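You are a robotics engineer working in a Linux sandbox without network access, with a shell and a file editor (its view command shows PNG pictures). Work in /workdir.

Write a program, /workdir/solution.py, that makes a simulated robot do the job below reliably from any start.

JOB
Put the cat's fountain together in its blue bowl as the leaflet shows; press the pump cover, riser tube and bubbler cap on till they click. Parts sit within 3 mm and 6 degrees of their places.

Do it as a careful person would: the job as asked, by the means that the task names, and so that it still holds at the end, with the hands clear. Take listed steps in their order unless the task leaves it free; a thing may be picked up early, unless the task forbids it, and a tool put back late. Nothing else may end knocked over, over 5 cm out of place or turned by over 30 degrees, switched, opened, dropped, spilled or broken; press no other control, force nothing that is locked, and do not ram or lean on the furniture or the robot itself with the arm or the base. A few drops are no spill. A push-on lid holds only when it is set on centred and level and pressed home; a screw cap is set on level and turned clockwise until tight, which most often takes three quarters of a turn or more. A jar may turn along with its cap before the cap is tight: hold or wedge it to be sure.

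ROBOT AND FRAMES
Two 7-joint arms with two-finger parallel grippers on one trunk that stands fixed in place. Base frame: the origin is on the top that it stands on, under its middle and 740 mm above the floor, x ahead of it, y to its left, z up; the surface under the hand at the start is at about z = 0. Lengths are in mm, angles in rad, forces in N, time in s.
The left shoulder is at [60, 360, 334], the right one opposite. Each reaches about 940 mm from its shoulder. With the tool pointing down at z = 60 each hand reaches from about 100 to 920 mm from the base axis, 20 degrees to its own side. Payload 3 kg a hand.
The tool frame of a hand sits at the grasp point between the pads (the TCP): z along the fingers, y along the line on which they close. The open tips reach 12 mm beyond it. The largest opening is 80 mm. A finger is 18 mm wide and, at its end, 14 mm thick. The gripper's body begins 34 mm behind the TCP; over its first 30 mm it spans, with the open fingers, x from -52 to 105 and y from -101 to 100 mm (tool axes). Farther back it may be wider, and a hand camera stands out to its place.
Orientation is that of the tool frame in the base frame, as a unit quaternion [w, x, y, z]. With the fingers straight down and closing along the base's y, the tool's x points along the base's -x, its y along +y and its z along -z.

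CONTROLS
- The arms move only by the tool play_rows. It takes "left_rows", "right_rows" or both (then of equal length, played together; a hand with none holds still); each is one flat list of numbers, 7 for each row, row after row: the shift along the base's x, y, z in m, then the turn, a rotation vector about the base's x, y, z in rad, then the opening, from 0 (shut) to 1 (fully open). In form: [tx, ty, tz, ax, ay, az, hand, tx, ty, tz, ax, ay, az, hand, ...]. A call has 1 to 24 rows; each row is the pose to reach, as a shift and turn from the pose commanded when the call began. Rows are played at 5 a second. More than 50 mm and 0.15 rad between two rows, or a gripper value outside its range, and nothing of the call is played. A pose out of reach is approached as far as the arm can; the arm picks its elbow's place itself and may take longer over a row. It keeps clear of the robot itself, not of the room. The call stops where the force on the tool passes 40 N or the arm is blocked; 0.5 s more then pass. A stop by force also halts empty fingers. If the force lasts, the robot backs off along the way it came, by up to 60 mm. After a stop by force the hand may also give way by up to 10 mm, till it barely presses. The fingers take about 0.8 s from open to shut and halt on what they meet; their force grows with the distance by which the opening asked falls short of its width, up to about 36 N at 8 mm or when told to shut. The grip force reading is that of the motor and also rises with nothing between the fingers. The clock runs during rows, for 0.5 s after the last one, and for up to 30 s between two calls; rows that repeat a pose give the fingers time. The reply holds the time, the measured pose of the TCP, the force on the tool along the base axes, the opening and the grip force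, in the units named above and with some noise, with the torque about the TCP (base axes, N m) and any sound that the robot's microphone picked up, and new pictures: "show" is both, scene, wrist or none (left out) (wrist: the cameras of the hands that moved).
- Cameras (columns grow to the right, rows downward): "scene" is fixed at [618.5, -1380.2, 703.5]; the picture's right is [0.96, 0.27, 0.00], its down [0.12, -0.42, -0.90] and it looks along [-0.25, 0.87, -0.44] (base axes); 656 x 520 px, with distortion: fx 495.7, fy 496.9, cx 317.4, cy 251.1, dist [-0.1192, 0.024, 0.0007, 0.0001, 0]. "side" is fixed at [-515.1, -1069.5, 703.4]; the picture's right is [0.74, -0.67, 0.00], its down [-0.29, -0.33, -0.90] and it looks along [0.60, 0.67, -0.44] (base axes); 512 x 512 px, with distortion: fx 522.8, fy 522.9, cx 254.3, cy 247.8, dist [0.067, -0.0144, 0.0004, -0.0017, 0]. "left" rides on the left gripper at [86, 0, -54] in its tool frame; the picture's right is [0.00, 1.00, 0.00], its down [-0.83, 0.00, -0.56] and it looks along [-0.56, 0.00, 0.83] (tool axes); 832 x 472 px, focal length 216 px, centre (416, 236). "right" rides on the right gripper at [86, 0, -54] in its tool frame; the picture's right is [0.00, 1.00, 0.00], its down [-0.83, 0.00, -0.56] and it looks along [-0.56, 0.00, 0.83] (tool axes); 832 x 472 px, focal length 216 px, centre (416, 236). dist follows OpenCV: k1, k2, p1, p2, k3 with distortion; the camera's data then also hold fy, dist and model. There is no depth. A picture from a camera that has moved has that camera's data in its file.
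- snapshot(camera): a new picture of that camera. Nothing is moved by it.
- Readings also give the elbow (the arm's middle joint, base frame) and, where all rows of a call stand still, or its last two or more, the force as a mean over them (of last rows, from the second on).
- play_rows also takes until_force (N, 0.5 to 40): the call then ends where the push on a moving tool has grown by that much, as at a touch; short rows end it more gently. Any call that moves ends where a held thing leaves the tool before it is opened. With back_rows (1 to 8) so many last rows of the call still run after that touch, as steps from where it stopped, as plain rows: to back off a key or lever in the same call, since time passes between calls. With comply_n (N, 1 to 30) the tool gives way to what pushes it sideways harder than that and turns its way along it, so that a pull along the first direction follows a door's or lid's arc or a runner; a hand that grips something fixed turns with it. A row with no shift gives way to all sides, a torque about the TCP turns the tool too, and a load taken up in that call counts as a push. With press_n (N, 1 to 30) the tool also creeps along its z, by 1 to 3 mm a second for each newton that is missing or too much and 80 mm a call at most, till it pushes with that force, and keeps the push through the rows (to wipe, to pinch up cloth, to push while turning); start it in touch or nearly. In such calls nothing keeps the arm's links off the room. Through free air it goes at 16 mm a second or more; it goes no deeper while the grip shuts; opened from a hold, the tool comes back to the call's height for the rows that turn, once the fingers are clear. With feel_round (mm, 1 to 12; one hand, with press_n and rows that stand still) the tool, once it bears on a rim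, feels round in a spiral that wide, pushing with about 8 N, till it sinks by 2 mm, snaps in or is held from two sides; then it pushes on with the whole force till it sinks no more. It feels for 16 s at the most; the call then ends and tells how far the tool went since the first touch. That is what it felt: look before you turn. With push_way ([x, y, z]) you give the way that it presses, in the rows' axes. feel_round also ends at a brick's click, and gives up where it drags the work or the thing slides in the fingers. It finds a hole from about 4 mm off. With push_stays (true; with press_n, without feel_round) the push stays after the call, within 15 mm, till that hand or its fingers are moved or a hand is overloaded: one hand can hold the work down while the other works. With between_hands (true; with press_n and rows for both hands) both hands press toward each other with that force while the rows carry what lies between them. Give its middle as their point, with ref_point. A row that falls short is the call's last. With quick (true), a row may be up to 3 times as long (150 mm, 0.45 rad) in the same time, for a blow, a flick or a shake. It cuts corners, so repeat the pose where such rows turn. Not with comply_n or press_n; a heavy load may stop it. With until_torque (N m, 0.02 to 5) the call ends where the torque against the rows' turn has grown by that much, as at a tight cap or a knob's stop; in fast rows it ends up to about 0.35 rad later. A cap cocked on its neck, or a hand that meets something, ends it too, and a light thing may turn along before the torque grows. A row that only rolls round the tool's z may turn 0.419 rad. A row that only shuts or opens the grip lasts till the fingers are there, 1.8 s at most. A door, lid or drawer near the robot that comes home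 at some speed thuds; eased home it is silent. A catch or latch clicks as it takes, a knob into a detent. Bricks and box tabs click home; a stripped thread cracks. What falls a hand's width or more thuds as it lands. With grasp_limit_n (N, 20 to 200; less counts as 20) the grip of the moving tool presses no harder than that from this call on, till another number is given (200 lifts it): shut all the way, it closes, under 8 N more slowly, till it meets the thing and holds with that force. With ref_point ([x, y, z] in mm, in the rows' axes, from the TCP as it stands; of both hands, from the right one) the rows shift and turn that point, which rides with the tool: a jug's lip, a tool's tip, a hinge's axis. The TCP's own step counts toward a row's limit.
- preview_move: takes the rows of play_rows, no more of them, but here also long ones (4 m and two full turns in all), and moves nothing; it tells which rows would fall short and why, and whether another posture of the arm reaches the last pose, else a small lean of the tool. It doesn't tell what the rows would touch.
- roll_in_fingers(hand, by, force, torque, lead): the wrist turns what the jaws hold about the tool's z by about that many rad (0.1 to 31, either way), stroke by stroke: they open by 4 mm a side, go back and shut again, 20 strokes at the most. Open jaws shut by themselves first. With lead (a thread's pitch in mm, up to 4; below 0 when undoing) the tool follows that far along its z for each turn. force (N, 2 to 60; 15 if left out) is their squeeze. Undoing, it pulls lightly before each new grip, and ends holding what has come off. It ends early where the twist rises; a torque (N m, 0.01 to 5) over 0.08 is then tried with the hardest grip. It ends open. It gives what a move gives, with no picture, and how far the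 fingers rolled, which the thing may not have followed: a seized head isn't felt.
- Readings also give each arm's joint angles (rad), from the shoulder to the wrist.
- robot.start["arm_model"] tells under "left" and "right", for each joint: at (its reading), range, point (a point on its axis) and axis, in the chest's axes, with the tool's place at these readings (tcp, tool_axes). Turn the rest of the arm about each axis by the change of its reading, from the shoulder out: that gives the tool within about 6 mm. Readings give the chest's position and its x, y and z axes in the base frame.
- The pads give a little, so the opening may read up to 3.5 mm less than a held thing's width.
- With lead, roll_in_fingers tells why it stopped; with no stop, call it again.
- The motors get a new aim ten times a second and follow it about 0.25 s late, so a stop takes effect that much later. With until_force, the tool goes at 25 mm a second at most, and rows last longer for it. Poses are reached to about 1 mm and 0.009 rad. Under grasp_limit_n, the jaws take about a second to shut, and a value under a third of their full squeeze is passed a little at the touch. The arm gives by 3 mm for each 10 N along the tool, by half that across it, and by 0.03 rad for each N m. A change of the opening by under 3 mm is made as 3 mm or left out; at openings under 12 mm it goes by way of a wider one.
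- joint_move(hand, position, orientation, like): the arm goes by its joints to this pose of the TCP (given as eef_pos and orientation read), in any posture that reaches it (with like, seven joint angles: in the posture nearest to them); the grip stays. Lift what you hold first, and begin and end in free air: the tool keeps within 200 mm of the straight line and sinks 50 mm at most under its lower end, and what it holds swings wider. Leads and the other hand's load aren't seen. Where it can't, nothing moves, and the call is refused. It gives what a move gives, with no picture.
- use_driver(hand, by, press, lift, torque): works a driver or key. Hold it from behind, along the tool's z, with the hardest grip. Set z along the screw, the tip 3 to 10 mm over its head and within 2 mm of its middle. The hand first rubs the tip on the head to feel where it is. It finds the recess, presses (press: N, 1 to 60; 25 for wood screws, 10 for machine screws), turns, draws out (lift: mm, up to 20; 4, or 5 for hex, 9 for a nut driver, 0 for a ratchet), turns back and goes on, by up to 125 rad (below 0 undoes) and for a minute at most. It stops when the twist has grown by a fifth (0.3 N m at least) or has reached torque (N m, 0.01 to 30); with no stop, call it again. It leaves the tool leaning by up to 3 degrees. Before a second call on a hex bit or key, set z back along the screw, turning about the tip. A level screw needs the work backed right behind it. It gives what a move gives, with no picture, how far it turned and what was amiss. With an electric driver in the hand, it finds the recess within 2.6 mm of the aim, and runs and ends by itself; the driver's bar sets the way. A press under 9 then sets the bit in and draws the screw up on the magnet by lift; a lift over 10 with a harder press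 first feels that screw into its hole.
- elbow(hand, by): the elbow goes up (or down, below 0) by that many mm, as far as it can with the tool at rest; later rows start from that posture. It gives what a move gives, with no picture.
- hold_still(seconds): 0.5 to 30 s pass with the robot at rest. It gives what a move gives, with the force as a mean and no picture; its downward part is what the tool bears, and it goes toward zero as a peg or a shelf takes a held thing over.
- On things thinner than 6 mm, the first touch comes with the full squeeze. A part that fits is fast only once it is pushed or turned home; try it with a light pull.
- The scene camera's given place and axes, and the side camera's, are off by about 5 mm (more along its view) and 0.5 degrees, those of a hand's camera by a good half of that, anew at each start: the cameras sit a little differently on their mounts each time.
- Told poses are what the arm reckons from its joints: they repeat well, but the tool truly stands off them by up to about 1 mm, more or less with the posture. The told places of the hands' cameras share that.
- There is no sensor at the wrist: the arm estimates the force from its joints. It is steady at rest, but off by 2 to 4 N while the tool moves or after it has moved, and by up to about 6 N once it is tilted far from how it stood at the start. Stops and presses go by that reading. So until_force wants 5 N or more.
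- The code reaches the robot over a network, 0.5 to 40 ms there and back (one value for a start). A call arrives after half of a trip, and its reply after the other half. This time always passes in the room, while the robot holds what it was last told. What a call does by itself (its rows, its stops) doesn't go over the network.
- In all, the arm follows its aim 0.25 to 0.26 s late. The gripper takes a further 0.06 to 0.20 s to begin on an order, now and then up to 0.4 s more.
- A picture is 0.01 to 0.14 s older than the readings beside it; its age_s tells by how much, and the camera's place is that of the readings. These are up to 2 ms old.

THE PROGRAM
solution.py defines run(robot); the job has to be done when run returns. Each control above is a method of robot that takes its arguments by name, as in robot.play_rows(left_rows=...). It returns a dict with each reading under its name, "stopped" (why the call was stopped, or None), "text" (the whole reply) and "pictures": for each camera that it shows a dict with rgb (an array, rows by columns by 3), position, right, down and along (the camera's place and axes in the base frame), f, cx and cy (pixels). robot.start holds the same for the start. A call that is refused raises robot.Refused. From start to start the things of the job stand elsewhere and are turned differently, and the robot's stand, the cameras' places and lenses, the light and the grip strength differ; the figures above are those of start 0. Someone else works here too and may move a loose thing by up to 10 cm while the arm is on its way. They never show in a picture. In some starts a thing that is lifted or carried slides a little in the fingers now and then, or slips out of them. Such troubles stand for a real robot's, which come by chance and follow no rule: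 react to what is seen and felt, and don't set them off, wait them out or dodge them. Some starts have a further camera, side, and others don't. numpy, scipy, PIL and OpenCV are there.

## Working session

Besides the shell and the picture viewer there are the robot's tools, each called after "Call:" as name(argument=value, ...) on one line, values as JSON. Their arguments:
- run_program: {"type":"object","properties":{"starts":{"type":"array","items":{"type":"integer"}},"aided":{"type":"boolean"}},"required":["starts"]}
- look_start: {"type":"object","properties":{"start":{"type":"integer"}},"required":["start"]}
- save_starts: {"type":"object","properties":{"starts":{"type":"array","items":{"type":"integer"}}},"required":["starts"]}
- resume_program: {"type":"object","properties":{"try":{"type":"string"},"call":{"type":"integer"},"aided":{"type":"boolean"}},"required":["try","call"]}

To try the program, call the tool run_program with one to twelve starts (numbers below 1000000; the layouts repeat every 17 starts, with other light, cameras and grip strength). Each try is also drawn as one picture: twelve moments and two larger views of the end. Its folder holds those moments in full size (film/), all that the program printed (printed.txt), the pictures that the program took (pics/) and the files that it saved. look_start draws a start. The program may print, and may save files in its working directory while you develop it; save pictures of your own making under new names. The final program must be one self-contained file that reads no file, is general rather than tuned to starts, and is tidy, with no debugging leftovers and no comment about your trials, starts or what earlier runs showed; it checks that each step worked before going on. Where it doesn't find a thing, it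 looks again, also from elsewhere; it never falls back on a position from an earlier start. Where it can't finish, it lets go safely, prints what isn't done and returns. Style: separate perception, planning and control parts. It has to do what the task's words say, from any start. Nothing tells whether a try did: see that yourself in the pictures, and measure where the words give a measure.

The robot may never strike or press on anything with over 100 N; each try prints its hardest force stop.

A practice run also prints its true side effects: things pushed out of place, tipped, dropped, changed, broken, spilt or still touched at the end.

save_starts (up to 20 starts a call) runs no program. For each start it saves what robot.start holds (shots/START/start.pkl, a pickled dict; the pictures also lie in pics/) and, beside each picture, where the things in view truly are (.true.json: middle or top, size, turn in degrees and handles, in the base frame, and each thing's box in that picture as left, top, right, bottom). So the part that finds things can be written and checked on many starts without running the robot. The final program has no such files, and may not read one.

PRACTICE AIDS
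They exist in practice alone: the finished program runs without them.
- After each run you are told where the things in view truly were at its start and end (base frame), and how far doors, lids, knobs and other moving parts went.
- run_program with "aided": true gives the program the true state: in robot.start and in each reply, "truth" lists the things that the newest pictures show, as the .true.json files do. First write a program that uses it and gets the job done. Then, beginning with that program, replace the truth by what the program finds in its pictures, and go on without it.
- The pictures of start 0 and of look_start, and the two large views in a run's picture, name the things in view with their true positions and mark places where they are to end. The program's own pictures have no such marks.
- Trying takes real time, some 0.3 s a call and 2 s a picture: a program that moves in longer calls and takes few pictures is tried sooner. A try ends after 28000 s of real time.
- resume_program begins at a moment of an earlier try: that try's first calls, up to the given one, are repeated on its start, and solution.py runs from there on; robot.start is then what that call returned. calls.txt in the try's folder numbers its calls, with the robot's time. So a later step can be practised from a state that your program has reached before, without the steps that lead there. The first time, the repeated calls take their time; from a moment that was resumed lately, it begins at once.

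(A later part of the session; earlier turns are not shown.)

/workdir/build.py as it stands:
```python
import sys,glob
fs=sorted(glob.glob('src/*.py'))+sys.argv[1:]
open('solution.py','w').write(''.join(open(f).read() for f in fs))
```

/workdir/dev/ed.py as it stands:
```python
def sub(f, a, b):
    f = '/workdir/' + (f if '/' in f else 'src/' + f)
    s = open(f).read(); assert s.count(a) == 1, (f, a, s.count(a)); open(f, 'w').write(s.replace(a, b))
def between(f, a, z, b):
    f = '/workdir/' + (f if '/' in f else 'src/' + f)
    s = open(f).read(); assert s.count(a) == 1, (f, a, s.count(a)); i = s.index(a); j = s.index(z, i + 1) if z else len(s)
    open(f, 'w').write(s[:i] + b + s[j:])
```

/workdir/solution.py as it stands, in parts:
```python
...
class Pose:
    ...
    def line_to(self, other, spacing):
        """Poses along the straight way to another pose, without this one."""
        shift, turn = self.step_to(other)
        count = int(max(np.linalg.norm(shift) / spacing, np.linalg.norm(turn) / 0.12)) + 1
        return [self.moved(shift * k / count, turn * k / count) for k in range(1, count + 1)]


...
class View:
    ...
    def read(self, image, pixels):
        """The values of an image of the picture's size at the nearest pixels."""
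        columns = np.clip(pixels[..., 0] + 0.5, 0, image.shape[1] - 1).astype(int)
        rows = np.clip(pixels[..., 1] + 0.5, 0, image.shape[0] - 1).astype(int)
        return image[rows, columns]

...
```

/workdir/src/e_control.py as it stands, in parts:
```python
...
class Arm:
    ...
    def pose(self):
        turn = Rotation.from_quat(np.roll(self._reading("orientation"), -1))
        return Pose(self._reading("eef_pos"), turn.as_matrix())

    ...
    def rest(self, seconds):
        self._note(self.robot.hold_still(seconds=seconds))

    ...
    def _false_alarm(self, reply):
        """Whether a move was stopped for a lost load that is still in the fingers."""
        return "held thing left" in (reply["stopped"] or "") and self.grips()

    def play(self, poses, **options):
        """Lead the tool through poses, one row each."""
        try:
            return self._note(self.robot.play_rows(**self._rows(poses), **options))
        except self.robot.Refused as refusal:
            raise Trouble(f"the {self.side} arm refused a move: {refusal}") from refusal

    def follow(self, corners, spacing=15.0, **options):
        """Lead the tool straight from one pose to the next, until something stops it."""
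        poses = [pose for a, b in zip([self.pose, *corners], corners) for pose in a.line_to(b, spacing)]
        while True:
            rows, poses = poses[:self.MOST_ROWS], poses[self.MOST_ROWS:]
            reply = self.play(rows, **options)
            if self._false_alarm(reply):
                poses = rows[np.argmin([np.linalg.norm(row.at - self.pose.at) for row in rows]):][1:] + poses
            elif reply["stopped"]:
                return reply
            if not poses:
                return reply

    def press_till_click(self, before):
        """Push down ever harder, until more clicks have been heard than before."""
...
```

```bash
cd /workdir && cat src/f_job.py
```

```text
# ======================================================================================
# The job
# ======================================================================================

class Job:
    """Ties perception, planning and control together."""
    ATTEMPTS = 9
    PARKING = Pose(np.array([400.0, 300.0, 250.0]), tool_axes(0.0))
    FOLDED = np.array([0, 0, 0, 2.8, 2.7, -0.3, 0])
    LOOKOUTS = [(100, -300), (260, -360), (260, -60), (260, 240), (100, 280)]
    MORE_LOOKOUTS = [(20, 400), (380, 120), (200, 60), (380, -200), (170, -170), (20, -420)]
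    NUDGES = [(0, 0), (0, 0), (1.3, 0), (-1.3, 0), (0, 1.3), (0, -1.3), (2.6, 0), (-2.6, 0)]

    def __init__(self, robot):
        readings = dict(robot.start)
        self.idle_arm, self.arm = Arm(robot, "left", readings), Arm(robot, "right", readings)
        self.planner, self.table = Planner(self.arm.kinematics), Table()
        self.handling = Handling(self.planner, self.table, self.idle_arm.balls)
        self.mount = Pose(np.zeros(3))
        self.survey = self.held = self.grip = self.origin = self.bowl_home = self.clicked = None
        self.at_bowl, self.first_views, self.clutter = self.FOLDED, [], self.table.unexplained

    @property
    def to_do(self):
        return STEPS[max(len(self.table.fitted) - 1, 0):]

    def run(self):
        with suppress(Trouble):
            self.persist(self.prepare, lambda: None)
            while self.to_do:
                self.persist(self.install, self.recover)
                self.planner.foot_margin = 0.0
                self.persist(self.return_bowl, self.recover)
        undone = [f"fit the {part.name}" for part in self.to_do]
        if self.bowl_home is not None:
            undone.append("slide the bowl back")
        print("Not done: " + ", ".join(undone) if undone else "The fountain is assembled.")
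        self.withdraw()

    def persist(self, step, remedy):
        for attempt in range(self.ATTEMPTS):
            try:
                if attempt:
                    remedy()
                return step()
            except Trouble as trouble:
                print(f"{(self.to_do or [BOWL])[0].name}: {trouble}")
        raise Trouble

    # ---- getting about ----

    def travel(self, joints, around, arm=None, level=False):
        arm = arm or self.arm
        planner = self.planner if arm is self.arm else Planner(arm.kinematics)
        if joints is None:
            raise Trouble("no posture of the arm suits")
        for attempt in range(10):
            way = planner.route(arm.joints, joints, around, level and attempt < 5)
            try:
                for posture in way or ():
                    arm.move_joints(posture)
            except Blocked as blocked:
                planner.note_refusal(blocked.joints)
                if np.abs(blocked.joints - joints).max() < 0.15:
                    break
                continue
            if way:
                return
        raise Trouble("the arm finds no way")

    def rise(self, height):
        self.arm.follow([self.arm.pose.shifted(max(height - self.arm.pose.at[2], 10) * UP)], until_force=15)

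    def carry(self, station):
        around = replace(self.handling.around(self.held.kind.width, held=self.held), travel_gap=NARROW_GAP)
        level = abs(self.arm.pose.axes[2] @ station.frame.carrying(self.grip).axes[2]) > 0.95
        self.travel(station.joints, around, level=level)
        self.check_grip()

    def park_idle_arm(self):
        around = replace(self.handling.aloft(), other_arm=self.arm.balls)
        choice = Planner(self.idle_arm.kinematics).posture_for([self.PARKING], around, self.idle_arm.joints)
        self.travel(choice and choice[1], around, self.idle_arm)
        self.handling.other_arm = self.idle_arm.balls

    def withdraw(self):
        """Take the hand clear; what it holds and cannot put back is lowered where it is."""
        with suppress(Trouble):
            self.free_hand()
        try:
            if self.holds():
                self.arm.follow([self.arm.pose.shifted(-self.foot()[2] * UP)], 5.0, until_force=6)
                self.let_go(self.held.kind.opening, [self.arm.pose.shifted(110 * UP)])
            self.travel(self.lookout(self.LOOKOUTS[1]), self.handling.aloft())
        except Trouble as trouble:
            print("Could not withdraw:", trouble)

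    # ---- looking ----

    def look(self):
        return View(self.arm.snapshot(), self.arm.pose, self.arm.width, self.mount)

    def look_from(self, joints):
        if self.arm.pose.at[2] < 75:
            self.rise(90)
        self.travel(joints, self.handling.aloft())
        return self.look()

    def lookout(self, place):
        """A posture that has the camera straight above a place, which is given from the arm's foot."""
        headings = np.arctan2(place[1], place[0]) / 2 + np.radians([0, 20, -20, 40, -40])
        target = np.r_[self.arm.kinematics.shoulder[:2] + place, 0]
        return self.handling.posture(self.handling.aimed_at(target, 280, headings, [-34]), self.arm.joints)

    def look_round(self, lookouts, earlier=()):
        postures = (self.lookout(place) for place in lookouts)
        views = [*earlier, *(self.look_from(joints) for joints in postures if joints is not None)]
        self.survey = Survey(views, self.arm.kinematics.shoulder, self.table.leaflet_x if self.first_views else None)
        self.table.leaflet_x = self.survey.leaflet_x

    def examine(self, guess):
        """Look, from two sides if possible, how a part rests near a guess; None if it is not there."""
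        views = []
        while len(views) < 2 and (joints := self.handling.viewpoint(guess, self.arm.joints, views)) is not None:
            views.append(self.look_from(joints))
        seen = likeliest_rest(views, guess, self.table.things()) if views else None
        return seen.stood_at(0.0) if seen and seen.tilt < 0.12 and abs(seen.pose.at[2]) < 3 else seen

    def search(self, part):
        """Look closely wherever a part may have fallen."""
        known = self.table.things()
        places = [thing.pose.at for thing in self.survey.find([part], known)]
        places += self.survey.traces(part, known, self.first_views, self.clutter)[:4]
        if part is self.to_do[0]:
            places.insert(2, self.table.seat_of(part).at)
        for place in places:
            seen = self.examine(Thing(part, upright(place)))
            if seen and not any(seen.overlaps(other) for other in self.table.loose if not other.kind.wide):
                self.table.loose.insert(0, seen)
                return

    def take_stock(self, unsure=None):
        """Find the loose things; where some are missing, look closely, and from elsewhere too."""
        wanted = [STAND, *self.to_do]
        for lookouts in ((), self.MORE_LOOKOUTS):
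            self.look_round(lookouts, self.survey.views)
            self.table.loose = self.survey.inventory(wanted, self.table.loose, self.table.fitted, unsure)
            for part in lacking(self.to_do, self.table.loose):
                self.search(part)
            if not lacking(wanted, self.table.loose):
                break
        self.table.unexplained = self.survey.unexplained(self.table.things())

    def prepare(self):
        """Make room, find the bowl, calibrate the camera on it, and find the parts."""
        self.park_idle_arm()
        self.look_round(self.LOOKOUTS)
        if not (bowl := self.survey.find_bowl()):
            self.look_round(self.MORE_LOOKOUTS, self.survey.views)
            bowl = self.survey.find_bowl()
        if not bowl:
            raise Trouble("the bowl is not to be seen")
        place, views = bowl.pose.at, []
        inward = self.arm.kinematics.shoulder - place
        for turn, back in ((0, 0), (1.4, 0), (-1.4, 0), (0, 60)):
            pose = upright(place, np.arctan2(inward[1], inward[0]) + turn).carrying(
                Pose(np.array([-back, 0, 96]), tool_axes(0.0)))
            views.append(self.look_from(self.handling.posture([pose], self.arm.joints if views else self.FOLDED)))
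        mount, bowl = calibrate(views, bowl)
        if bowl.support < SEEN:
            raise Trouble("the bowl is not where it was seen")
        self.mount, self.table.fitted, self.at_bowl = mount, [bowl], self.arm.joints
        for view in self.survey.views:
            view.mount_at(mount)
        self.take_stock()
        self.first_views, self.clutter = self.survey.views, self.table.unexplained

    def confirm(self, thing, view):
        """Measure a loose thing from nearby; it stands flat, or else a little askew."""
        for spans, spread in (((7, 7, 0), STANDING), ((7, 7, 5), ADRIFT)):
            seen = track(view, thing, self.table.things(thing), spans, spread, any_turn=True)
            if borne_out(seen):
                self.table.update(thing, seen)
                return seen
        self.table.loose.remove(thing)
        raise Trouble("it is not where it was seen")

    def watch_bowl(self, view, hiding, span=6):
        """Measure the bowl, if enough of it shows; gives the height at which the table seems to be."""
        bowl = self.table.find(BOWL)
        others = self.table.things(bowl) + hiding
        if not measurable(view, bowl, others):
            return 0 * UP
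        seen = track_bowl(view, bowl, others, span)
        if seen.support < GLIMPSED:
            raise Trouble("the bowl is not where it was seen")
        self.table.move_bowl(seen.pose.at)
        return seen.pose.at[2] * UP

    def watch_held(self, view):
        """Measure how the held part sits in the fingers; gives it in the base frame."""
        part = self.held.kind
        shape = Squashed(part.shape, view.opening + 1.2) if part.soft else part.shape
        guess = Thing(replace(part, shape=shape), view.tool.carrying(self.held.pose))
        seen = track(view, guess, self.table.things(), (9, 9, 13))
        pose = seen.pose if seen.support > SEEN else guess.pose
        self.held = Thing(part, view.tool.inverse().carrying(pose))
        return Thing(part, pose)

    def aim(self):
        """Look at the held part, the bowl and the part's guide; gives the seat."""
        self.check_grip()
        part, view = self.held.kind, self.look()
        hiding = [self.watch_held(view)]
        lift = self.watch_bowl(view, hiding)
        guide = self.table.find(part.guide)
        others = self.table.things(guide) + hiding
        if part.guide not in (BOWL, HOLDER) and measurable(view, guide, others):
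            seen = sight([view], guide.shifted(lift), (0, 0, 0), STANDING, others)
            if seen.support > 0.5:
                self.table.update(guide, seen.shifted((guide.pose.at - seen.pose.at) * UP))
        return self.table.seat_of(part).shifted(lift)

    # ---- handling ----

    def holds(self):
        return self.held and self.arm.grips() and -9 < self.arm.width - self.held.kind.width < 7

    def check_grip(self):
        if not self.holds():
            raise Trouble("it slipped out of the fingers")

    def foot(self):
        return self.arm.pose.to_outer(self.held.pose.at)

    def tool_for(self, axes, foot, top=UP):
        """The pose of the tool, near the given axes, that has the part's foot at a place and its top as given."""
        axes = Rotation.align_vectors(top, axes @ self.held.pose.axes[:, 2])[0].as_matrix() @ axes
        return Pose(foot - axes @ self.held.pose.at, axes)

    def approach(self, station, opening):
        self.arm.set_opening(opening)
        self.travel(station.joints, self.handling.around(opening))

    def come_down(self, corners):
        """Lead the open fingers from the first pose to the last, or back again if they are stopped."""
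        reply = self.arm.follow(corners[1:], 8.0, until_force=10)
        if np.linalg.norm(self.arm.pose.at - corners[-1].at) > 2.5:
            if "out of reach" in reply["text"]:
                self.planner.note_refusal(self.arm.joints)
            self.arm.follow([corner for corner in corners[::-1] if corner.at[2] > self.arm.pose.at[2]] or corners[:1])
            raise Trouble("something is in the fingers' way")

    def cradle(self, thing, frame, grip):
        """Grip a soft part lightly; if it stands firm and that grip is unsteady, try with the wrist turned a little."""
        turns = () if thing.askew else 2 * (0.2, -0.2, 0.1, -0.1, 0.3, -0.3)
        frames = (frame.carrying(upright(0 * UP, turn)) for turn in turns)
        others = (other for other in frames if self.handling.is_clear(thing, other, grip))
        while not self.arm.grasp_softly(thing.kind.width - 6.5) and (other := next(others, None)):
            self.arm.set_opening(thing.kind.opening)
            self.arm.follow([other.carrying(grip)], until_force=10)

    def take(self, thing, station, grip):
        """Come down on a part, grip it and lift it, unless it has clicked on."""
        part, tool = thing.kind, station.frame.carrying(grip)
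        corners = [tool.shifted(step) for step in station.way]
        self.come_down([*corners, tool])
        if part.soft:
            self.cradle(thing, station.frame, grip)
        else:
            self.arm.grasp()
        spin = upright((0, 0, 0), yaw_of(station.frame.inverse().carrying(thing.pose)) if part.shape.period else 0)
        self.held, self.grip, self.origin = Thing(part, grip.inverse().carrying(spin)), grip, station
        if not self.holds():
            self.let_go(part.opening, corners[::-1])
            raise Trouble("the fingers missed it")
        self.table.loose.remove(thing)
        if part is not self.clicked:
            self.arm.follow(corners[::-1], 10.0)
        self.check_grip()

    def let_go(self, opening, corners):
        """Open and draw back; gives the part as it was left."""
        left = replace(self.held, pose=self.arm.pose.carrying(self.held.pose))
        self.held = None
        self.arm.set_opening(opening)
        self.arm.follow(corners, 10.0)
        return left

    def set_down(self, station):
        """Put the held part down outside its seat."""
        part, frame = self.held.kind, station.frame
        self.carry(station)
        self.watch_held(self.look())
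        tool = self.tool_for(frame.carrying(self.grip).axes, frame.at, frame.axes[:, 2])
        self.arm.follow([tool.shifted(10 * UP)], until_force=10)
        self.arm.follow([tool.shifted(-0.8 * UP)], 2.0, until_force=6)
        self.check_grip()
        left = self.let_go(part.opening, [tool.shifted(station.way[0])])
        self.table.loose.insert(0, left if left.fallen else left.stood_at(Thing(part, frame).spot[2]))

    def view_of(self, thing, earlier=()):
        """A close picture of a thing, from wherever the camera has a free view of it."""
        return self.look_from(self.handling.viewpoint(thing, self.arm.joints, earlier))

    def slide_bowl(self, shift):
        """Draw the bowl along the table with the shut fingers."""
        if not (station := self.handling.sliding(shift, self.arm.joints)):
            raise Trouble("there is no way to slide the bowl")
        expected = self.table.find(BOWL).pose.at
        self.approach(station, 0)
        self.watch_bowl(self.look(), [])
        place = self.table.find(BOWL).pose.at
        tool = station.frame.shifted(place - expected).carrying(IN_BOWL)
        self.come_down([tool.shifted(step) for step in station.way])
        self.arm.follow([tool], 4.0, until_force=30)
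        self.table.move_bowl(place + shift + self.arm.pose.at - tool.at)
        self.arm.follow([self.arm.pose.shifted(z * UP - 5 * unit(shift)) for z in (0, 30)])
        self.watch_bowl(self.look(), [], span=14)

    def return_bowl(self):
        """Slide the bowl back if it was slid aside, as soon as the way is free."""
        for _ in range(3):
            if self.bowl_home is None:
                return
            shift = self.bowl_home - self.table.find(BOWL).pose.at
            if np.linalg.norm(shift) < 20:
                self.bowl_home = None
            elif self.handling.sliding(shift, self.arm.joints):
                self.slide_bowl(shift)

    def stage(self, thing):
        """Bring a part nearer to standing in a handy place, or else slide the bowl out of the way for that."""
        if thing.fallen:
            self.table.loose.remove(thing)
            if not (thing := self.examine(thing)):
                raise Trouble("it is not where it was seen")
            self.table.loose.insert(0, thing)
        else:
            thing = self.confirm(thing, self.view_of(thing))
        self.watch_bowl(self.view_of(self.table.find(BOWL)), [])
        if transfer := self.handling.staging(thing, self.arm.joints):
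            self.approach(transfer.take, thing.kind.opening)
            self.take(thing, transfer.take, transfer.grip)
            self.set_down(transfer.put)
        elif (shift := self.handling.making_room(thing, self.arm.joints)) is not None:
            if self.bowl_home is None:
                self.bowl_home = self.table.find(BOWL).pose.at
            self.slide_bowl(shift)
        else:
            raise Trouble("there is no way to grip it")

    def fetch(self, part):
        """Take a part as it must be held; gives the station at its seat."""
        for _ in range(9):
            thing = next((thing for thing in self.table.loose if thing.kind is part), None)
            if not thing:
                raise Trouble("it is not to be seen")
            if not (transfer := thing.stands_well and self.handling.fitting(thing, self.at_bowl)):
                self.stage(thing)
                continue
            self.approach(transfer.take, part.opening)
            seen = self.confirm(thing, self.look())
            shift = (seen.pose.at - thing.pose.at) * (1, 1, 0)
            station = replace(transfer.take, frame=transfer.take.frame.shifted(shift))
            if seen.stands_well and self.handling.is_clear(seen, station.frame, transfer.grip):
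                self.take(seen, station, transfer.grip)
                return transfer.put
        raise Trouble("there is no room to grip it")

    def insert(self, station):
        """Lower the held part into its seat, with small changes of aim if it is blocked, and press it home."""
        part, axes = self.held.kind, station.frame.carrying(self.grip).axes
        seat, clicks = self.aim(), self.arm.clicks
        entry = (part.entry - part.seat) * UP
        steps = [*station.way, entry + 8 * UP] if len(station.way) > 1 else [entry + 8 * UP]
        self.arm.follow([self.tool_for(axes, seat.at + step) for step in steps], 10.0, until_force=10)
        for nudge in self.NUDGES:
            seat = self.aim().shifted(station.frame.axes[:, :2] @ nudge)
            if not self.handling.palm_is_clear(self.tool_for(axes, seat.at)):
                raise Trouble("it has shifted too far in the fingers")
            self.arm.follow([self.tool_for(axes, seat.at + entry + 3 * UP)])
            spacing = max(1.5, (entry[2] + 5) / 22)
            self.arm.follow([self.tool_for(axes, seat.at - 1.5 * UP)], spacing, until_force=15)
            down = self.holds() and self.foot()[2] < seat.at[2] + 2.5
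            if down and part.clicks:
                self.arm.press_till_click(clicks)
            if part.clicks and self.arm.clicks > clicks:
                self.clicked = part
            if part is self.clicked or (down and not part.clicks):
                return
            self.check_grip()
            self.arm.follow([self.tool_for(axes, self.foot() * (1, 1, 0) + (part.entry + 8) * UP)], 6.0)
        raise Trouble("it does not go into its seat")

    def straighten(self):
        """Lead a part that has clicked on, and with it the stack below, to the middle of the bowl."""
        seat = self.table.seat_of(self.held.kind, BOWL)
        self.arm.follow([self.tool_for(self.arm.pose.axes, seat.at)], 1.0, until_force=10)

    def check_seated(self, left):
        """Look, from two sides if need be, whether a part that was let go sits in its place."""
        part = left.kind
        guide, tolerance = (BOWL, 2.3) if part.clicks else (part.guide, 2.7)
        for look in (self.look, lambda: self.view_of(left)):
            view = look()
            seen = track(view, left, self.table.things())
            off = seen.pose.at - self.watch_bowl(view, [seen]) - self.table.seat_of(part, guide).at
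            if borne_out(seen) and np.linalg.norm(off) < tolerance and seen.tilt < np.radians(4.5):
                self.table.fitted.append(seen.stood_at(part.seat))
                return
        self.table.loose.insert(0, seen)
        raise Trouble("it does not sit in its place")

    def install(self):
        part = self.to_do[0]
        station = self.fetch(part)
        if part is self.clicked:
            self.straighten()
        else:
            self.carry(station)
            self.at_bowl = self.arm.joints
            self.insert(station)
        self.check_seated(self.let_go(part.width + 8, [self.arm.pose.shifted(station.way[-1])]))

    # ---- after a mishap ----

    def free_hand(self):
        """Rise, and put back what the hand still holds."""
        if self.holds():
            self.rise(max(110, (self.arm.pose.at + self.handling.above(self.held.kind, self.foot()))[2]))
            self.set_down(self.origin)
        self.rise(110)
        self.held = None
        self.arm.set_opening(FULL_OPENING)

    def recover(self):
        self.free_hand()
        self.look_round(self.LOOKOUTS)
        bowl, *contents = self.table.fitted
        seen = self.survey.check(bowl, contents)
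        if seen.support < SEEN:
            seen = max(seen, self.survey.check(bowl, contents, 110.0), key=lambda fit: fit.support)
            self.table.move_bowl(seen.pose.at)
        self.take_stock(next((part for part in self.to_do[:1] if not part.wide), None))


def run(robot):
    Job(robot).run()
```

```bash
cd /workdir && grep -n -i -B8 -A6 "refus\|farther" runs/057_start463/calls.txt | cut -c1-260 | head -60; echo ------; grep -n -i -B8 -A6 "refus\|farther" runs/057_start472/calls.txt | cut -c1-260 | head -60; echo; head -20 runs/057_start463/calls.txt | cut -c1-200; cat runs/057_start472/printed.txt; cat runs/057_start470/printed.txt
```

```text
------

1 2.4 s joint_move
2 4.0 s joint_move
3 6.4 s joint_move
4 6.4 s snapshot
5 8.1 s joint_move
6 8.1 s snapshot
7 9.7 s joint_move
8 9.7 s snapshot
9 11.9 s joint_move
10 12.0 s snapshot
11 13.2 s joint_move
12 13.2 s snapshot
13 15.9 s joint_move
14 18.6 s joint_move
15 20.4 s joint_move
16 20.4 s snapshot
17 23.0 s joint_move
18 23.0 s snapshot
19 27.4 s joint_move
20 27.4 s snapshot
foam sleeve: the right arm refused a move: row 1 steps farther than a row can; nothing moved
filter holder: the right arm was stopped on its way: stopped (right hand): the held thing left the tool; the commanded pose is now the measured one
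The fountain is assembled.
The fountain is assembled.
```

```bash
cd /workdir && sed -n 60,150p runs/057_start463/calls.txt | cut -c1-140 | paste - - | column -t -s$'\t'; echo -----; sed -n 60,150p runs/057_start472/calls.txt | cut -c1-140 | paste - - | column -t -s$'\t'; grep -n "def line_to" -A12 src/*.py; grep -n "def step_to" -A8 src/*.py
```

```text
-----
src/a_head.py:91:    def line_to(self, other, spacing):
src/a_head.py-92-        """Poses along the straight way to another pose, without this one."""
src/a_head.py-93-        shift, turn = self.step_to(other)
src/a_head.py-94-        count = int(max(np.linalg.norm(shift) / spacing, np.linalg.norm(turn) / 0.12)) + 1
src/a_head.py-95-        return [self.moved(shift * k / count, turn * k / count) for k in range(1, count + 1)]
src/a_head.py-96-
src/a_head.py-97-
src/a_head.py-98-def tool_axes(heading, lean=0.0, roll=0.0):
src/a_head.py-99-    """Axes of a tool that points down, with its camera looking along the heading.
src/a_head.py-100-
src/a_head.py-101-    A positive lean swings the fingers towards the heading and lowers the camera;
src/a_head.py-102-    the roll then raises one end of the gripper's body.
src/a_head.py-103-    """
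src/a_head.py:87:    def step_to(self, other):
src/a_head.py-88-        """The shift and the rotation vector that lead to another pose."""
src/a_head.py-89-        return other.at - self.at, Rotation.from_matrix(other.axes @ self.axes.T).as_rotvec()
src/a_head.py-90-
src/a_head.py-91-    def line_to(self, other, spacing):
src/a_head.py-92-        """Poses along the straight way to another pose, without this one."""
src/a_head.py-93-        shift, turn = self.step_to(other)
src/a_head.py-94-        count = int(max(np.linalg.norm(shift) / spacing, np.linalg.norm(turn) / 0.12)) + 1
src/a_head.py-95-        return [self.moved(shift * k / count, turn * k / count) for k in range(1, count + 1)]bash: column: command not found
bash: column: command not found
```

```bash
cd /workdir && cat dev/rec.py; cat dev/main.py; ls runs/057_start463/pics | head -80 | tr '\n' ' '
```

```text
# ---- development only: recorder ----
import pickle, time
np.set_printoptions(precision=2, suppress=True, linewidth=170)
class Recorder:
    def __init__(s, robot):
        s._r = robot; s.start = robot.start; s.Refused = robot.Refused; s.n = 0; s.state = {}; s.truth = {}; s.tag = ''; s.log = []; s.extra = {}
        s._upd(robot.start)
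    def _upd(s, r):
        s.state.update({k: v for k, v in r.items() if k.startswith(('left_', 'right_', 'time'))})
        for t in r.get('truth', []):
            if 'size' in t:
                n = t['name']
                if n == 'charcoal cartridge':
                    ks = [m for m in ('c1', 'c2') if m in s.truth]
                    d = [np.linalg.norm(np.subtract(s.truth[m]['centre'], t['centre'])) for m in ks]
                    n = 'c%d' % (len(ks) + 1) if len(ks) < 2 and min(d + [99]) > 20 else ks[int(np.argmin(d))]
                s.truth[n] = t
    def __getattr__(s, name):
        f = getattr(s._r, name)
        def call(**kw):
            s.n += 1
            try: r = f(**kw)
            except s.Refused as e:
                s.log.append((s.n, name, 'REFUSED %s' % e, np.round(kw.get('like', 0), 2))); s._flush(); raise
            s._upd(r)
            if name == 'snapshot':
                pic = r['pictures'][kw['camera']]
                nm = 's%03d_%s' % (s.n, s.tag or kw['camera'])
                cv2.imwrite(nm + '.png', pic['rgb'][:, :, ::-1])
                pickle.dump({**s.state, 'truth': r.get('truth'), 'cam': {k: v for k, v in pic.items() if k != 'rgb'}, 'hand': kw['camera'], **s.extra}, open(nm + '.pkl', 'wb'))
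                s.log.append((s.n, name, nm))
            else:
                h = kw.get('hand') or ('left' if 'left_rows' in kw else 'right')
                extra = [l for l in r['text'].split('\n') if not l.startswith(('left_', 'right_', 'chest', 'time', 'truth', 'right joints allow', 'head pan', 'stopped in', 'stops so', 'left joints allow'))]
                opts = {k: v for k, v in kw.items() if k not in ('left_rows', 'right_rows', 'hand', 'position', 'orientation', 'like')}
                st = s.state
                s.log.append((s.n, name, h[0], 't', st['time'], st[h + '_eef_pos'], 'q', np.round(st[h + '_joint angles'], 2).tolist(), 'F', st[h + '_force'], 'w', st[h + '_grip_width'], st[h + '_gripper_force'], opts or '', (r['stopped'] or '')[:90], extra or ''))
            s._flush()
            return r
        return call
    def _flush(s):
        with open('log.txt', 'a') as f:
            for l in s.log: print(*l, file=f)
        s.log = []

    def note(s, *a):
        s.log.append(('   #',) + a); s._flush()
def m6(p): return np.r_[p.at, 100 * Rotation.from_matrix(p.axes).as_rotvec()]
def tiltof(p): return np.degrees(p.axes[:2, 2])

# ---- development only: logging of the job ----
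import functools, traceback, sys
def tshort(t):
    if t is None: return None
    if isinstance(t, Thing): return '%s %s tilt%.1f s%.2f' % (t.kind.name.split()[-1][:5], np.round(t.pose.at, 1), np.degrees(t.tilt), t.support)
    if isinstance(t, Pose): return str(np.round(t.at, 1))
    if isinstance(t, Transfer): return 'lean %.0f h %.0f %.0f roll %.0f put %s q %s %s' % (np.degrees(np.arctan2(t.grip.axes[0, 2], -t.grip.axes[2, 2])), np.degrees(yaw_of(t.take.frame)), np.degrees(yaw_of(t.put.frame)), np.degrees(np.arccos(t.take.frame.axes[2, 2].clip(-1, 1))), np.round(t.put.frame.at), t.take.joints, t.put.joints)
    if isinstance(t, (list, tuple)): return '; '.join(str(tshort(u)) for u in t)
    return str(t)[:60]
REC = [None]; JOB = [None]
def logged(owner, name, show=None, tag=False):
    f = getattr(owner, name) if owner else globals()[name]
    @functools.wraps(f)
    def g(*a, **k):
        r = REC[0]
        if tag: r.tag = name + '_' + (JOB[0].to_do[0].name.split()[-1] if JOB[0].to_do else '')
        t0 = time.time(); out = f(*a, **k)
        if show: r.note(name, show(out, *a), *(['%.0fs' % (time.time() - t0)] if time.time() - t0 > 3 else []))
        return out
    setattr(owner, name, g) if owner else globals().__setitem__(name, g)
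def tr(kind):
    T = REC[0].truth; ns = ['c1', 'c2'] if kind is CARTRIDGE else ['fountain bowl'] if kind is BOWL else [kind.name]
    return ' '.join('T%s z%s t%s' % (T[n]['centre'][:2], T[n]['foot_top_z'][0], T[n].get('tilt')) for n in ns if n in T)
_look = Job.look
def look(s):
    r = REC[0]; r.extra = dict(mount=m6(s.mount).tolist(), held=s.held and (s.held.kind.name, m6(s.held.pose).tolist()),
        things=[(t.kind.name, m6(t.pose).tolist()) for t in s.table.things()])
    r.tag = sys._getframe(1 + 2 * (sys._getframe(1).f_code.co_name == 'look_from' and sys._getframe(2).f_code.co_name == 'view_of')).f_code.co_name + '_' + (s.to_do[0].name.split()[-1] if s.to_do else '')
    return _look(s)
Job.look = look
_sight = sight; LAST = []
def sight(*a, **k):
    out = _sight(*a, **k); LAST.append(out); del LAST[:-5]; return out
logged(None, 'calibrate', lambda o, *a: '%s %s' % (m6(o[0]), tshort(o[1])))
logged(Survey, 'inventory', lambda o, *a: tshort(o))
logged(Handling, 'fitting', lambda o, s, t, *a: '===== %s %s' % (tshort(t), tshort(o)))
logged(Handling, 'staging', lambda o, *a: tshort(o))
logged(Handling, 'making_room', lambda o, *a: o)
logged(Job, 'slide_bowl', lambda o, s, *a: tshort(LAST[-2:]) + tr(BOWL))
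logged(Planner, 'route', lambda o, s, a, b, ar, lv=False: '%s %s' % (o and len(o), lv))
logged(Job, 'examine', lambda o, s, g: '%s -> %s %s | %s %s' % (g.spot.round(), tshort(o), o and o.middle.round(), tr(g.kind), g.kind.name.split()[-1]))
logged(Job, 'confirm', lambda o, *a: tshort(o) + ' ' + tr(o.kind))
logged(Job, 'watch_held', lambda o, s, v: '%s in grip %s %s s%.2f %.2f' % (o.kind.name.split()[-1][:5], s.grip.carrying(s.held.pose).at, tiltof(s.grip.carrying(s.held.pose)), LAST[-2].support, LAST[-1].support))
logged(Job, 'aim', lambda o, s: tshort(o) + ' | ' + tshort([l for l in LAST[-3:] if l.kind.name != s.held.kind.name]))
logged(Job, 'check_seated', lambda o, s, l: tshort([x for x in LAST if x.kind is l.kind]) + ' ' + tr(l.kind))
_T = Trouble.__init__
def _init(s, *a):
    _T(s, *a); REC[0] and REC[0].note('!!!!! TROUBLE', *a, '| last:', tshort(LAST[-2:]))
Trouble.__init__ = _init
_install = Job.install
def install(s):
    save(s, 'pre'); _install(s)
    if len(s.table.fitted) > UPTO: raise StopIteration
def save(s, tag):
    pickle.dump(dict(mount=m6(s.mount), fitted=[(t.kind.name, m6(t.pose)) for t in s.table.fitted], loose=[(t.kind.name, m6(t.pose)) for t in s.table.loose], leaflet_x=s.table.leaflet_x, at_bowl=s.at_bowl), open('state_%d_%d.pkl' % (len(s.table.fitted) - 1, REC[0].n), 'wb'))
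Job.install = install
UPTO = 99
def run(robot):
    REC[0] = Recorder(robot); JOB[0] = j = Job(REC[0]); t0 = time.time()
    try: j.run()
    except StopIteration: pass
    except Exception: print(traceback.format_exc()[-900:])
    print('real %.0f s, robot %.0f s' % (time.time() - t0, REC[0].state['time']))
000_left.json 000_left.png 000_right.json 000_right.png 000_scene.json 000_scene.png 000_side.json 000_side.png 005_right.json 005_right.png 007_right.json 007_right.png 009_right.json 009_right.png 012_right.json 012_right.png 014_right.json 014_right.png 019_right.json 019_right.png 021_right.json 021_right.png 024_right.json 024_right.png 026_right.json 026_right.png 031_right.json 031_right.png 039_right.json 039_right.png 041_right.json 041_right.png 047_right.json 047_right.png 052_right.json 052_right.png 056_right.json 056_right.png 061_right.json 061_right.png 066_right.json 066_right.png 071_right.json 071_right.png 074_right.json 074_right.png 085_right.json 085_right.png 098_right.json 098_right.png 105_right.json 105_right.png 108_right.json 108_right.png 114_right.json 114_right.png 117_right.json 117_right.png 122_right.json 122_right.png 128_right.json 128_right.png 134_right.json 134_right.png 137_right.json 137_right.png 144_right.json 144_right.png 149_right.json 149_right.png 167_right.json 167_right.png 179_right.json 179_right.png 181_right.json 181_right.png 183_right.json 183_right.png 185_right.json 185_right.png 
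```

```bash
cd /workdir && sed -n 60,130p runs/057_start463/calls.txt | cut -c1-140 | tr '\n' ';' | sed 's/play_rows/P/g; s/joint_move/J/g; s/hold_still/H/g; s/snapshot/S/g'; echo; echo -----; sed -n 60,150p runs/057_start472/calls.txt | cut -c1-140 | tr '\n' ';' | sed 's/play_rows/P/g; s/joint_move/J/g; s/hold_still/H/g; s/snapshot/S/g'; echo; grep -n -i "stop\|force" runs/057_start470/calls.txt | head -20
```

```text
60 90.7 s J;61 90.7 s S;62 92.3 s P;63 94.2 s J;64 97.4 s P;65 98.5 s P;66 100.7 s P;67 102.7 s J;68 104.4 s J;69 104.4 s S;70 106.7 s P;71 108.4 s P;72 109.4 s P;73 110.9 s P;74 111.9 s P;75 113.8 s J;76 115.7 s J;77 117.4 s J;78 119.2 s J;79 121.0 s J;80 121.0 s S;81 122.5 s P;82 123.6 s P;83 124.9 s P;84 126.6 s J;85 128.2 s J;86 128.2 s S;87 130.5 s P;88 130.5 s S;89 131.7 s P;90 135.0 s P;91 136.4 s P;92 138.2 s P;93 138.2 s S;94 139.8 s P;95 141.7 s J;96 141.7 s S;97 143.7 s P;98 147.2 s P;99 148.6 s P;100 148.6 s S;101 150.6 s P;102 152.4 s J;103 154.0 s J;104 156.0 s J;105 156.1 s S;106 158.1 s P;107 159.5 s P;108 161.0 s P;109 163.1 s J;110 164.2 s J;111 164.2 s S;112 166.6 s P;113 166.6 s S;114 167.7 s P;115 169.4 s P;116 171.5 s P;117 173.9 s P;118 175.4 s P;119 175.4 s S;120 177.3 s P;121 178.9 s J;122 181.2 s J;123 182.3 s J;124 182.3 s S;125 183.8 s P;126 185.1 s P;127 187.6 s H;128 188.7 s H;129 189.7 s H;130 190.6 s P;
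-----
60 90.3 s P;61 92.2 s P;62 93.1 s P;63 95.0 s P;64 95.0 s S;65 96.7 s P;66 98.1 s J;67 99.7 s J;68 99.7 s S;69 101.2 s P;70 102.1 s P;71 103.4 s P;72 105.0 s J;73 106.5 s J;74 108.8 s J;75 108.8 s S;76 111.2 s P;77 111.2 s S;78 112.3 s P;79 115.6 s P;80 116.5 s P;81 118.2 s P;82 118.2 s S;83 120.1 s P;84 121.3 s J;85 123.4 s J;86 124.7 s J;87 124.7 s S;88 126.7 s P;89 127.8 s P;90 129.3 s P;91 131.2 s J;92 132.7 s J;93 132.7 s S;94 135.0 s P;95 135.0 s S;96 136.2 s P;97 137.8 s P;98 139.9 s P;99 141.3 s P;100 142.9 s P;101 142.9 s S;102 144.7 s P;103 146.0 s J;104 147.6 s J;105 147.6 s S;106 149.2 s P;107 150.3 s P;108 152.8 s H;109 153.8 s H;110 154.8 s H;111 155.7 s P;112 156.6 s P;113 157.5 s P;114 160.0 s H;115 161.0 s H;116 162.0 s H;117 162.4 s P;118 166.3 s P;119 167.9 s J;120 167.9 s S;121 169.1 s P;122 170.8 s P;123 171.7 s P;124 172.8 s P;125 175.7 s P;126 176.6 s P;127 178.5 s J;128 180.5 s J;129 182.4 s J;130 182.4 s S;131 184.3 s J;132 184.3 s S;133 186.0 s J;134 186.0 s S;135 187.7 s J;136 187.7 s S;137 189.1 s J;138 189.1 s S;139 192.5 s P;140 194.0 s J;141 195.5 s J;142 197.1 s J;143 198.7 s J;144 198.7 s S;145 200.2 s P;146 201.1 s P;147 203.6 s H;148 204.6 s H;149 205.6 s H;150 206.9 s P;
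```

```bash
cd /workdir && sed -n 124,190p runs/057_start463/calls.txt | cut -c1-140 | tr '\n' ';' | sed 's/play_rows/P/g; s/joint_move/J/g; s/hold_still/H/g; s/snapshot/S/g'; echo; sed -n 150,200p runs/057_start472/calls.txt | cut -c1-140 | tr '\n' ';' | sed 's/play_rows/P/g; s/joint_move/J/g; s/hold_still/H/g; s/snapshot/S/g'; echo; cat dev/lg.sh; grep -n "def above" -A14 src/d2_handling.py; sed -n 60,97p src/a_head.py
```

```text
124 182.3 s S;125 183.8 s P;126 185.1 s P;127 187.6 s H;128 188.7 s H;129 189.7 s H;130 190.6 s P;131 191.5 s P;132 192.4 s P;133 194.9 s H;134 195.9 s H;135 196.9 s H;136 197.4 s P;137 201.4 s P;138 202.9 s J;139 203.0 s S;140 204.2 s P;141 205.9 s P;142 206.8 s P;143 208.7 s P;144 211.6 s P;145 212.5 s P;146 214.5 s J;147 216.5 s J;148 218.4 s J;149 218.4 s S;150 221.2 s J;151 221.2 s S;152 223.7 s J;153 223.7 s S;154 225.4 s J;155 225.4 s S;156 226.8 s J;157 226.8 s S;158 230.3 s P;159 232.2 s J;160 234.2 s J;161 236.0 s J;162 237.7 s J;163 239.3 s J;164 239.3 s S;165 240.9 s P;166 242.1 s P;167 244.6 s H;168 245.6 s H;169 246.6 s H;170 247.1 s P;171 248.2 s P;172 249.7 s J;173 250.9 s J;174 250.9 s S;175 253.8 s P;176 253.8 s S;177 255.1 s P;178 257.0 s P;179 258.8 s P;180 260.8 s P;181 260.8 s S;182 262.9 s P;183 264.7 s J;184 266.4 s J;185 268.2 s J;186 269.8 s J;187 269.8 s S;188 272.4 s P;189 273.3 s P;190 275.0 s P;
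150 206.9 s P;151 208.4 s J;152 209.6 s J;153 209.6 s S;154 212.5 s P;155 212.5 s S;156 213.7 s P;157 215.8 s P;158 217.6 s P;159 219.5 s P;160 219.5 s S;161 221.7 s P;162 223.4 s J;163 225.0 s J;164 226.5 s J;165 228.3 s J;166 228.3 s S;167 230.8 s P;168 231.9 s P;169 233.6 s P;170 235.6 s J;171 236.9 s J;172 238.3 s J;173 240.2 s J;174 240.2 s S;175 242.4 s P;176 242.4 s S;177 243.7 s P;178 246.2 s P;179 248.3 s P;180 250.4 s P;181 252.1 s P;182 253.6 s P;183 253.6 s S;184 256.2 s P;185 258.3 s J;186 259.8 s J;187 261.3 s J;188 263.0 s J;189 263.0 s S;190 265.8 s P;191 267.2 s P;192 268.5 s P;193 270.1 s J;194 272.3 s P;195 273.8 s P;196 276.1 s J;197 276.1 s S;198 277.7 s J;199 277.8 s S;200 280.0 s J;
#!/bin/bash
# short log: notes and calls with options.  usage: lg.sh RUNPREFIX [width]
f=runs/$1/log.txt
grep -v -e ' snapshot ' $f | grep -e '#' -e '{' -e REFUSED -e stopped -e heard -e short | sed -E "s/ q \[[^]]*\] F/ F/; s/play_rows r //; s/  +/ /g; s/\[ /[/g; s/'//g; s/, push_way: \[0, 0, -1\]//" | cut -c1-${2:-200}
130:    def above(self, part, place):
131-        """The rise that takes the fingers off a part at a place, and the part off what it is sunk in or threaded on."""
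132-        tops = [other.pose.at[2] + other.kind.shape.height for other in self.table.fitted
133-                if apart(other.middle, place) < (BOWL.shape.radius if other.kind is BOWL else 20)]
134-        return max(max(tops, default=0) + 9 - place[2], part.rise) * UP
135-
136-    def _take(self, thing, pose, turns, grip, near):
137-        """The hand arrives where the camera sees the part."""
138-        part, above = thing.kind, self.above(thing.kind, pose.at)
139-        frames = [pose.carrying(upright((0, 0, 0), turn)) for turn in turns]
140-        choices = [(frame, [above, 12 * UP]) for frame in frames if self.table.in_bowl(pose.at)
141-                   or self.shows(frame.shifted(above).carrying(grip), pose.to_outer(part.tips * UP), thing)]
142-        return self._station(choices, grip, self.around(part.opening, thing), near)
143-
144-    def _put(self, thing, seat, turns, grip, near):

@dataclass(frozen=True, eq=False)
class Pose:
    """A frame: its origin, and its axes as the columns of a matrix."""
    at: np.ndarray
    axes: np.ndarray = field(default_factory=lambda: np.eye(3))

    def to_outer(self, points):
        return np.asarray(points, float) @ self.axes.T + self.at

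    def to_inner(self, points):
        return (np.asarray(points, float) - self.at) @ self.axes

    def carrying(self, inner):
        """The outer pose of a frame that is given in this one."""
        return Pose(self.to_outer(inner.at), self.axes @ inner.axes)

    def inverse(self):
        return Pose(-self.at @ self.axes, self.axes.T)

    def shifted(self, shift):
        return Pose(self.at + shift, self.axes)

    def moved(self, shift, turn):
        """Shifted, and turned about its own origin by a rotation vector, in outer axes."""
        return Pose(self.at + shift, Rotation.from_rotvec(turn).as_matrix() @ self.axes)

    def step_to(self, other):
        """The shift and the rotation vector that lead to another pose."""
        return other.at - self.at, Rotation.from_matrix(other.axes @ self.axes.T).as_rotvec()

    def line_to(self, other, spacing):
        """Poses along the straight way to another pose, without this one."""
        shift, turn = self.step_to(other)
        count = int(max(np.linalg.norm(shift) / spacing, np.linalg.norm(turn) / 0.12)) + 1
        return [self.moved(shift * k / count, turn * k / count) for k in range(1, count + 1)]
```

View /workdir/runs/057_start463/film.png

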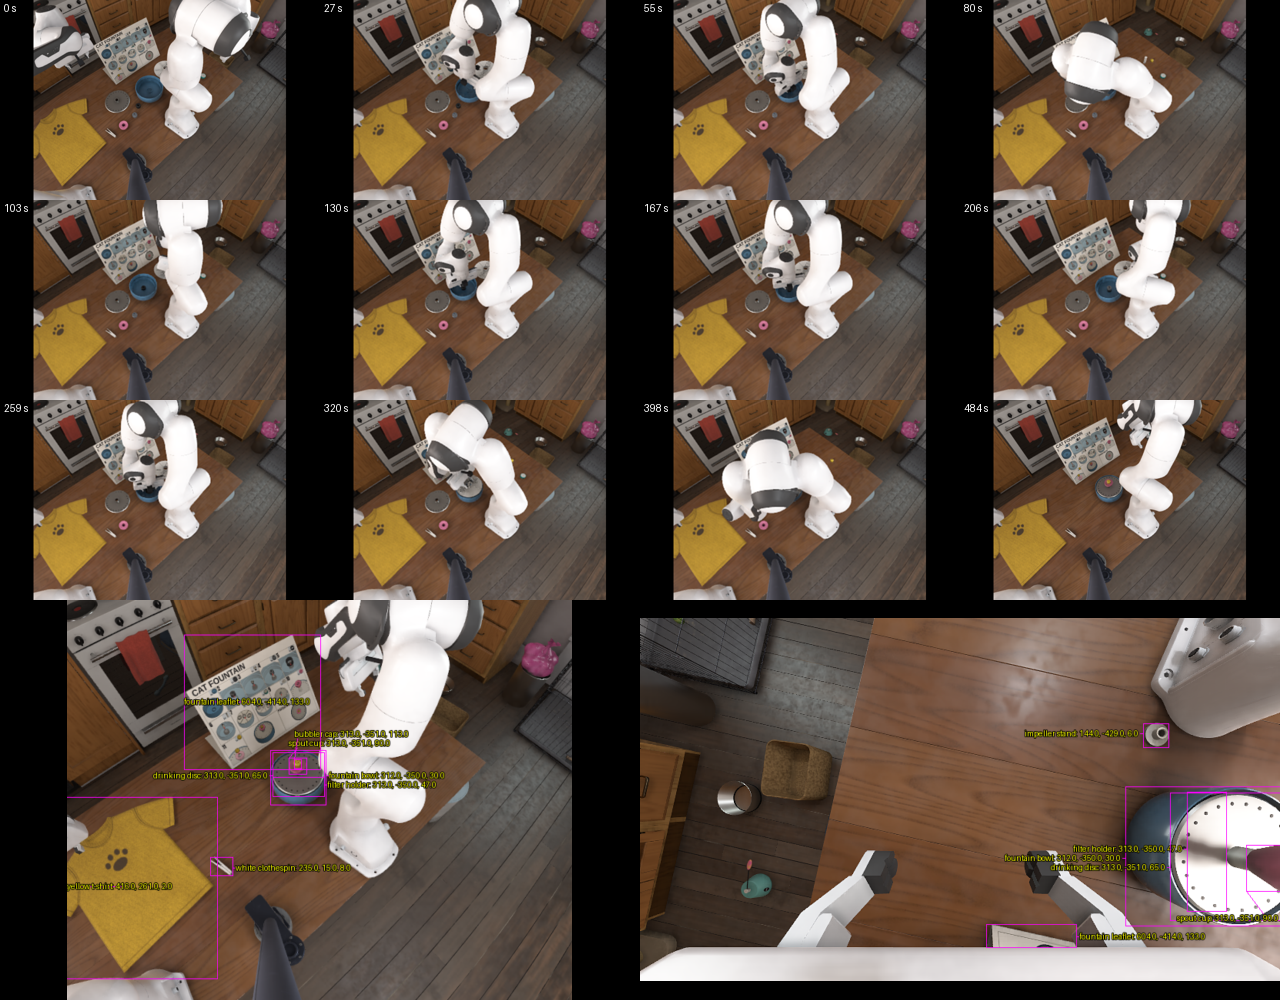

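```bash
cd /workdir && python3 - <<'E'
exec(open('dev/ed.py').read())
sub('src/e_control.py', '''        poses = [pose for a, b in zip([self.pose, *corners], corners) for pose in a.line_to(b, spacing)]
        while True:
            rows, poses = poses[:self.MOST_ROWS], poses[self.MOST_ROWS:]
            reply = self.play(rows, **options)
            if self._false_alarm(reply):
                poses = rows[np.argmin([np.linalg.norm(row.at - self.pose.at) for row in rows]):][1:] + poses
            elif reply["stopped"]:
                return reply
            if not poses:
                return reply
''', '''        while True:
            poses = [pose for a, b in zip([self.pose, *corners], corners) for pose in a.line_to(b, spacing)]
            rows, corners = poses[:self.MOST_ROWS], poses[self.MOST_ROWS:]
            reply = self.play(rows, **options)
            if self._false_alarm(reply):
                corners = rows[np.argmin([np.linalg.norm(row.at - self.pose.at) for row in rows]):][1:] + corners
            elif reply["stopped"]:
                return reply
            if not corners:
                return reply
''')
E
python3 build.py dev/rec.py dev/main.py && wc -l solution.py
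```

```text
2281 solution.py
```

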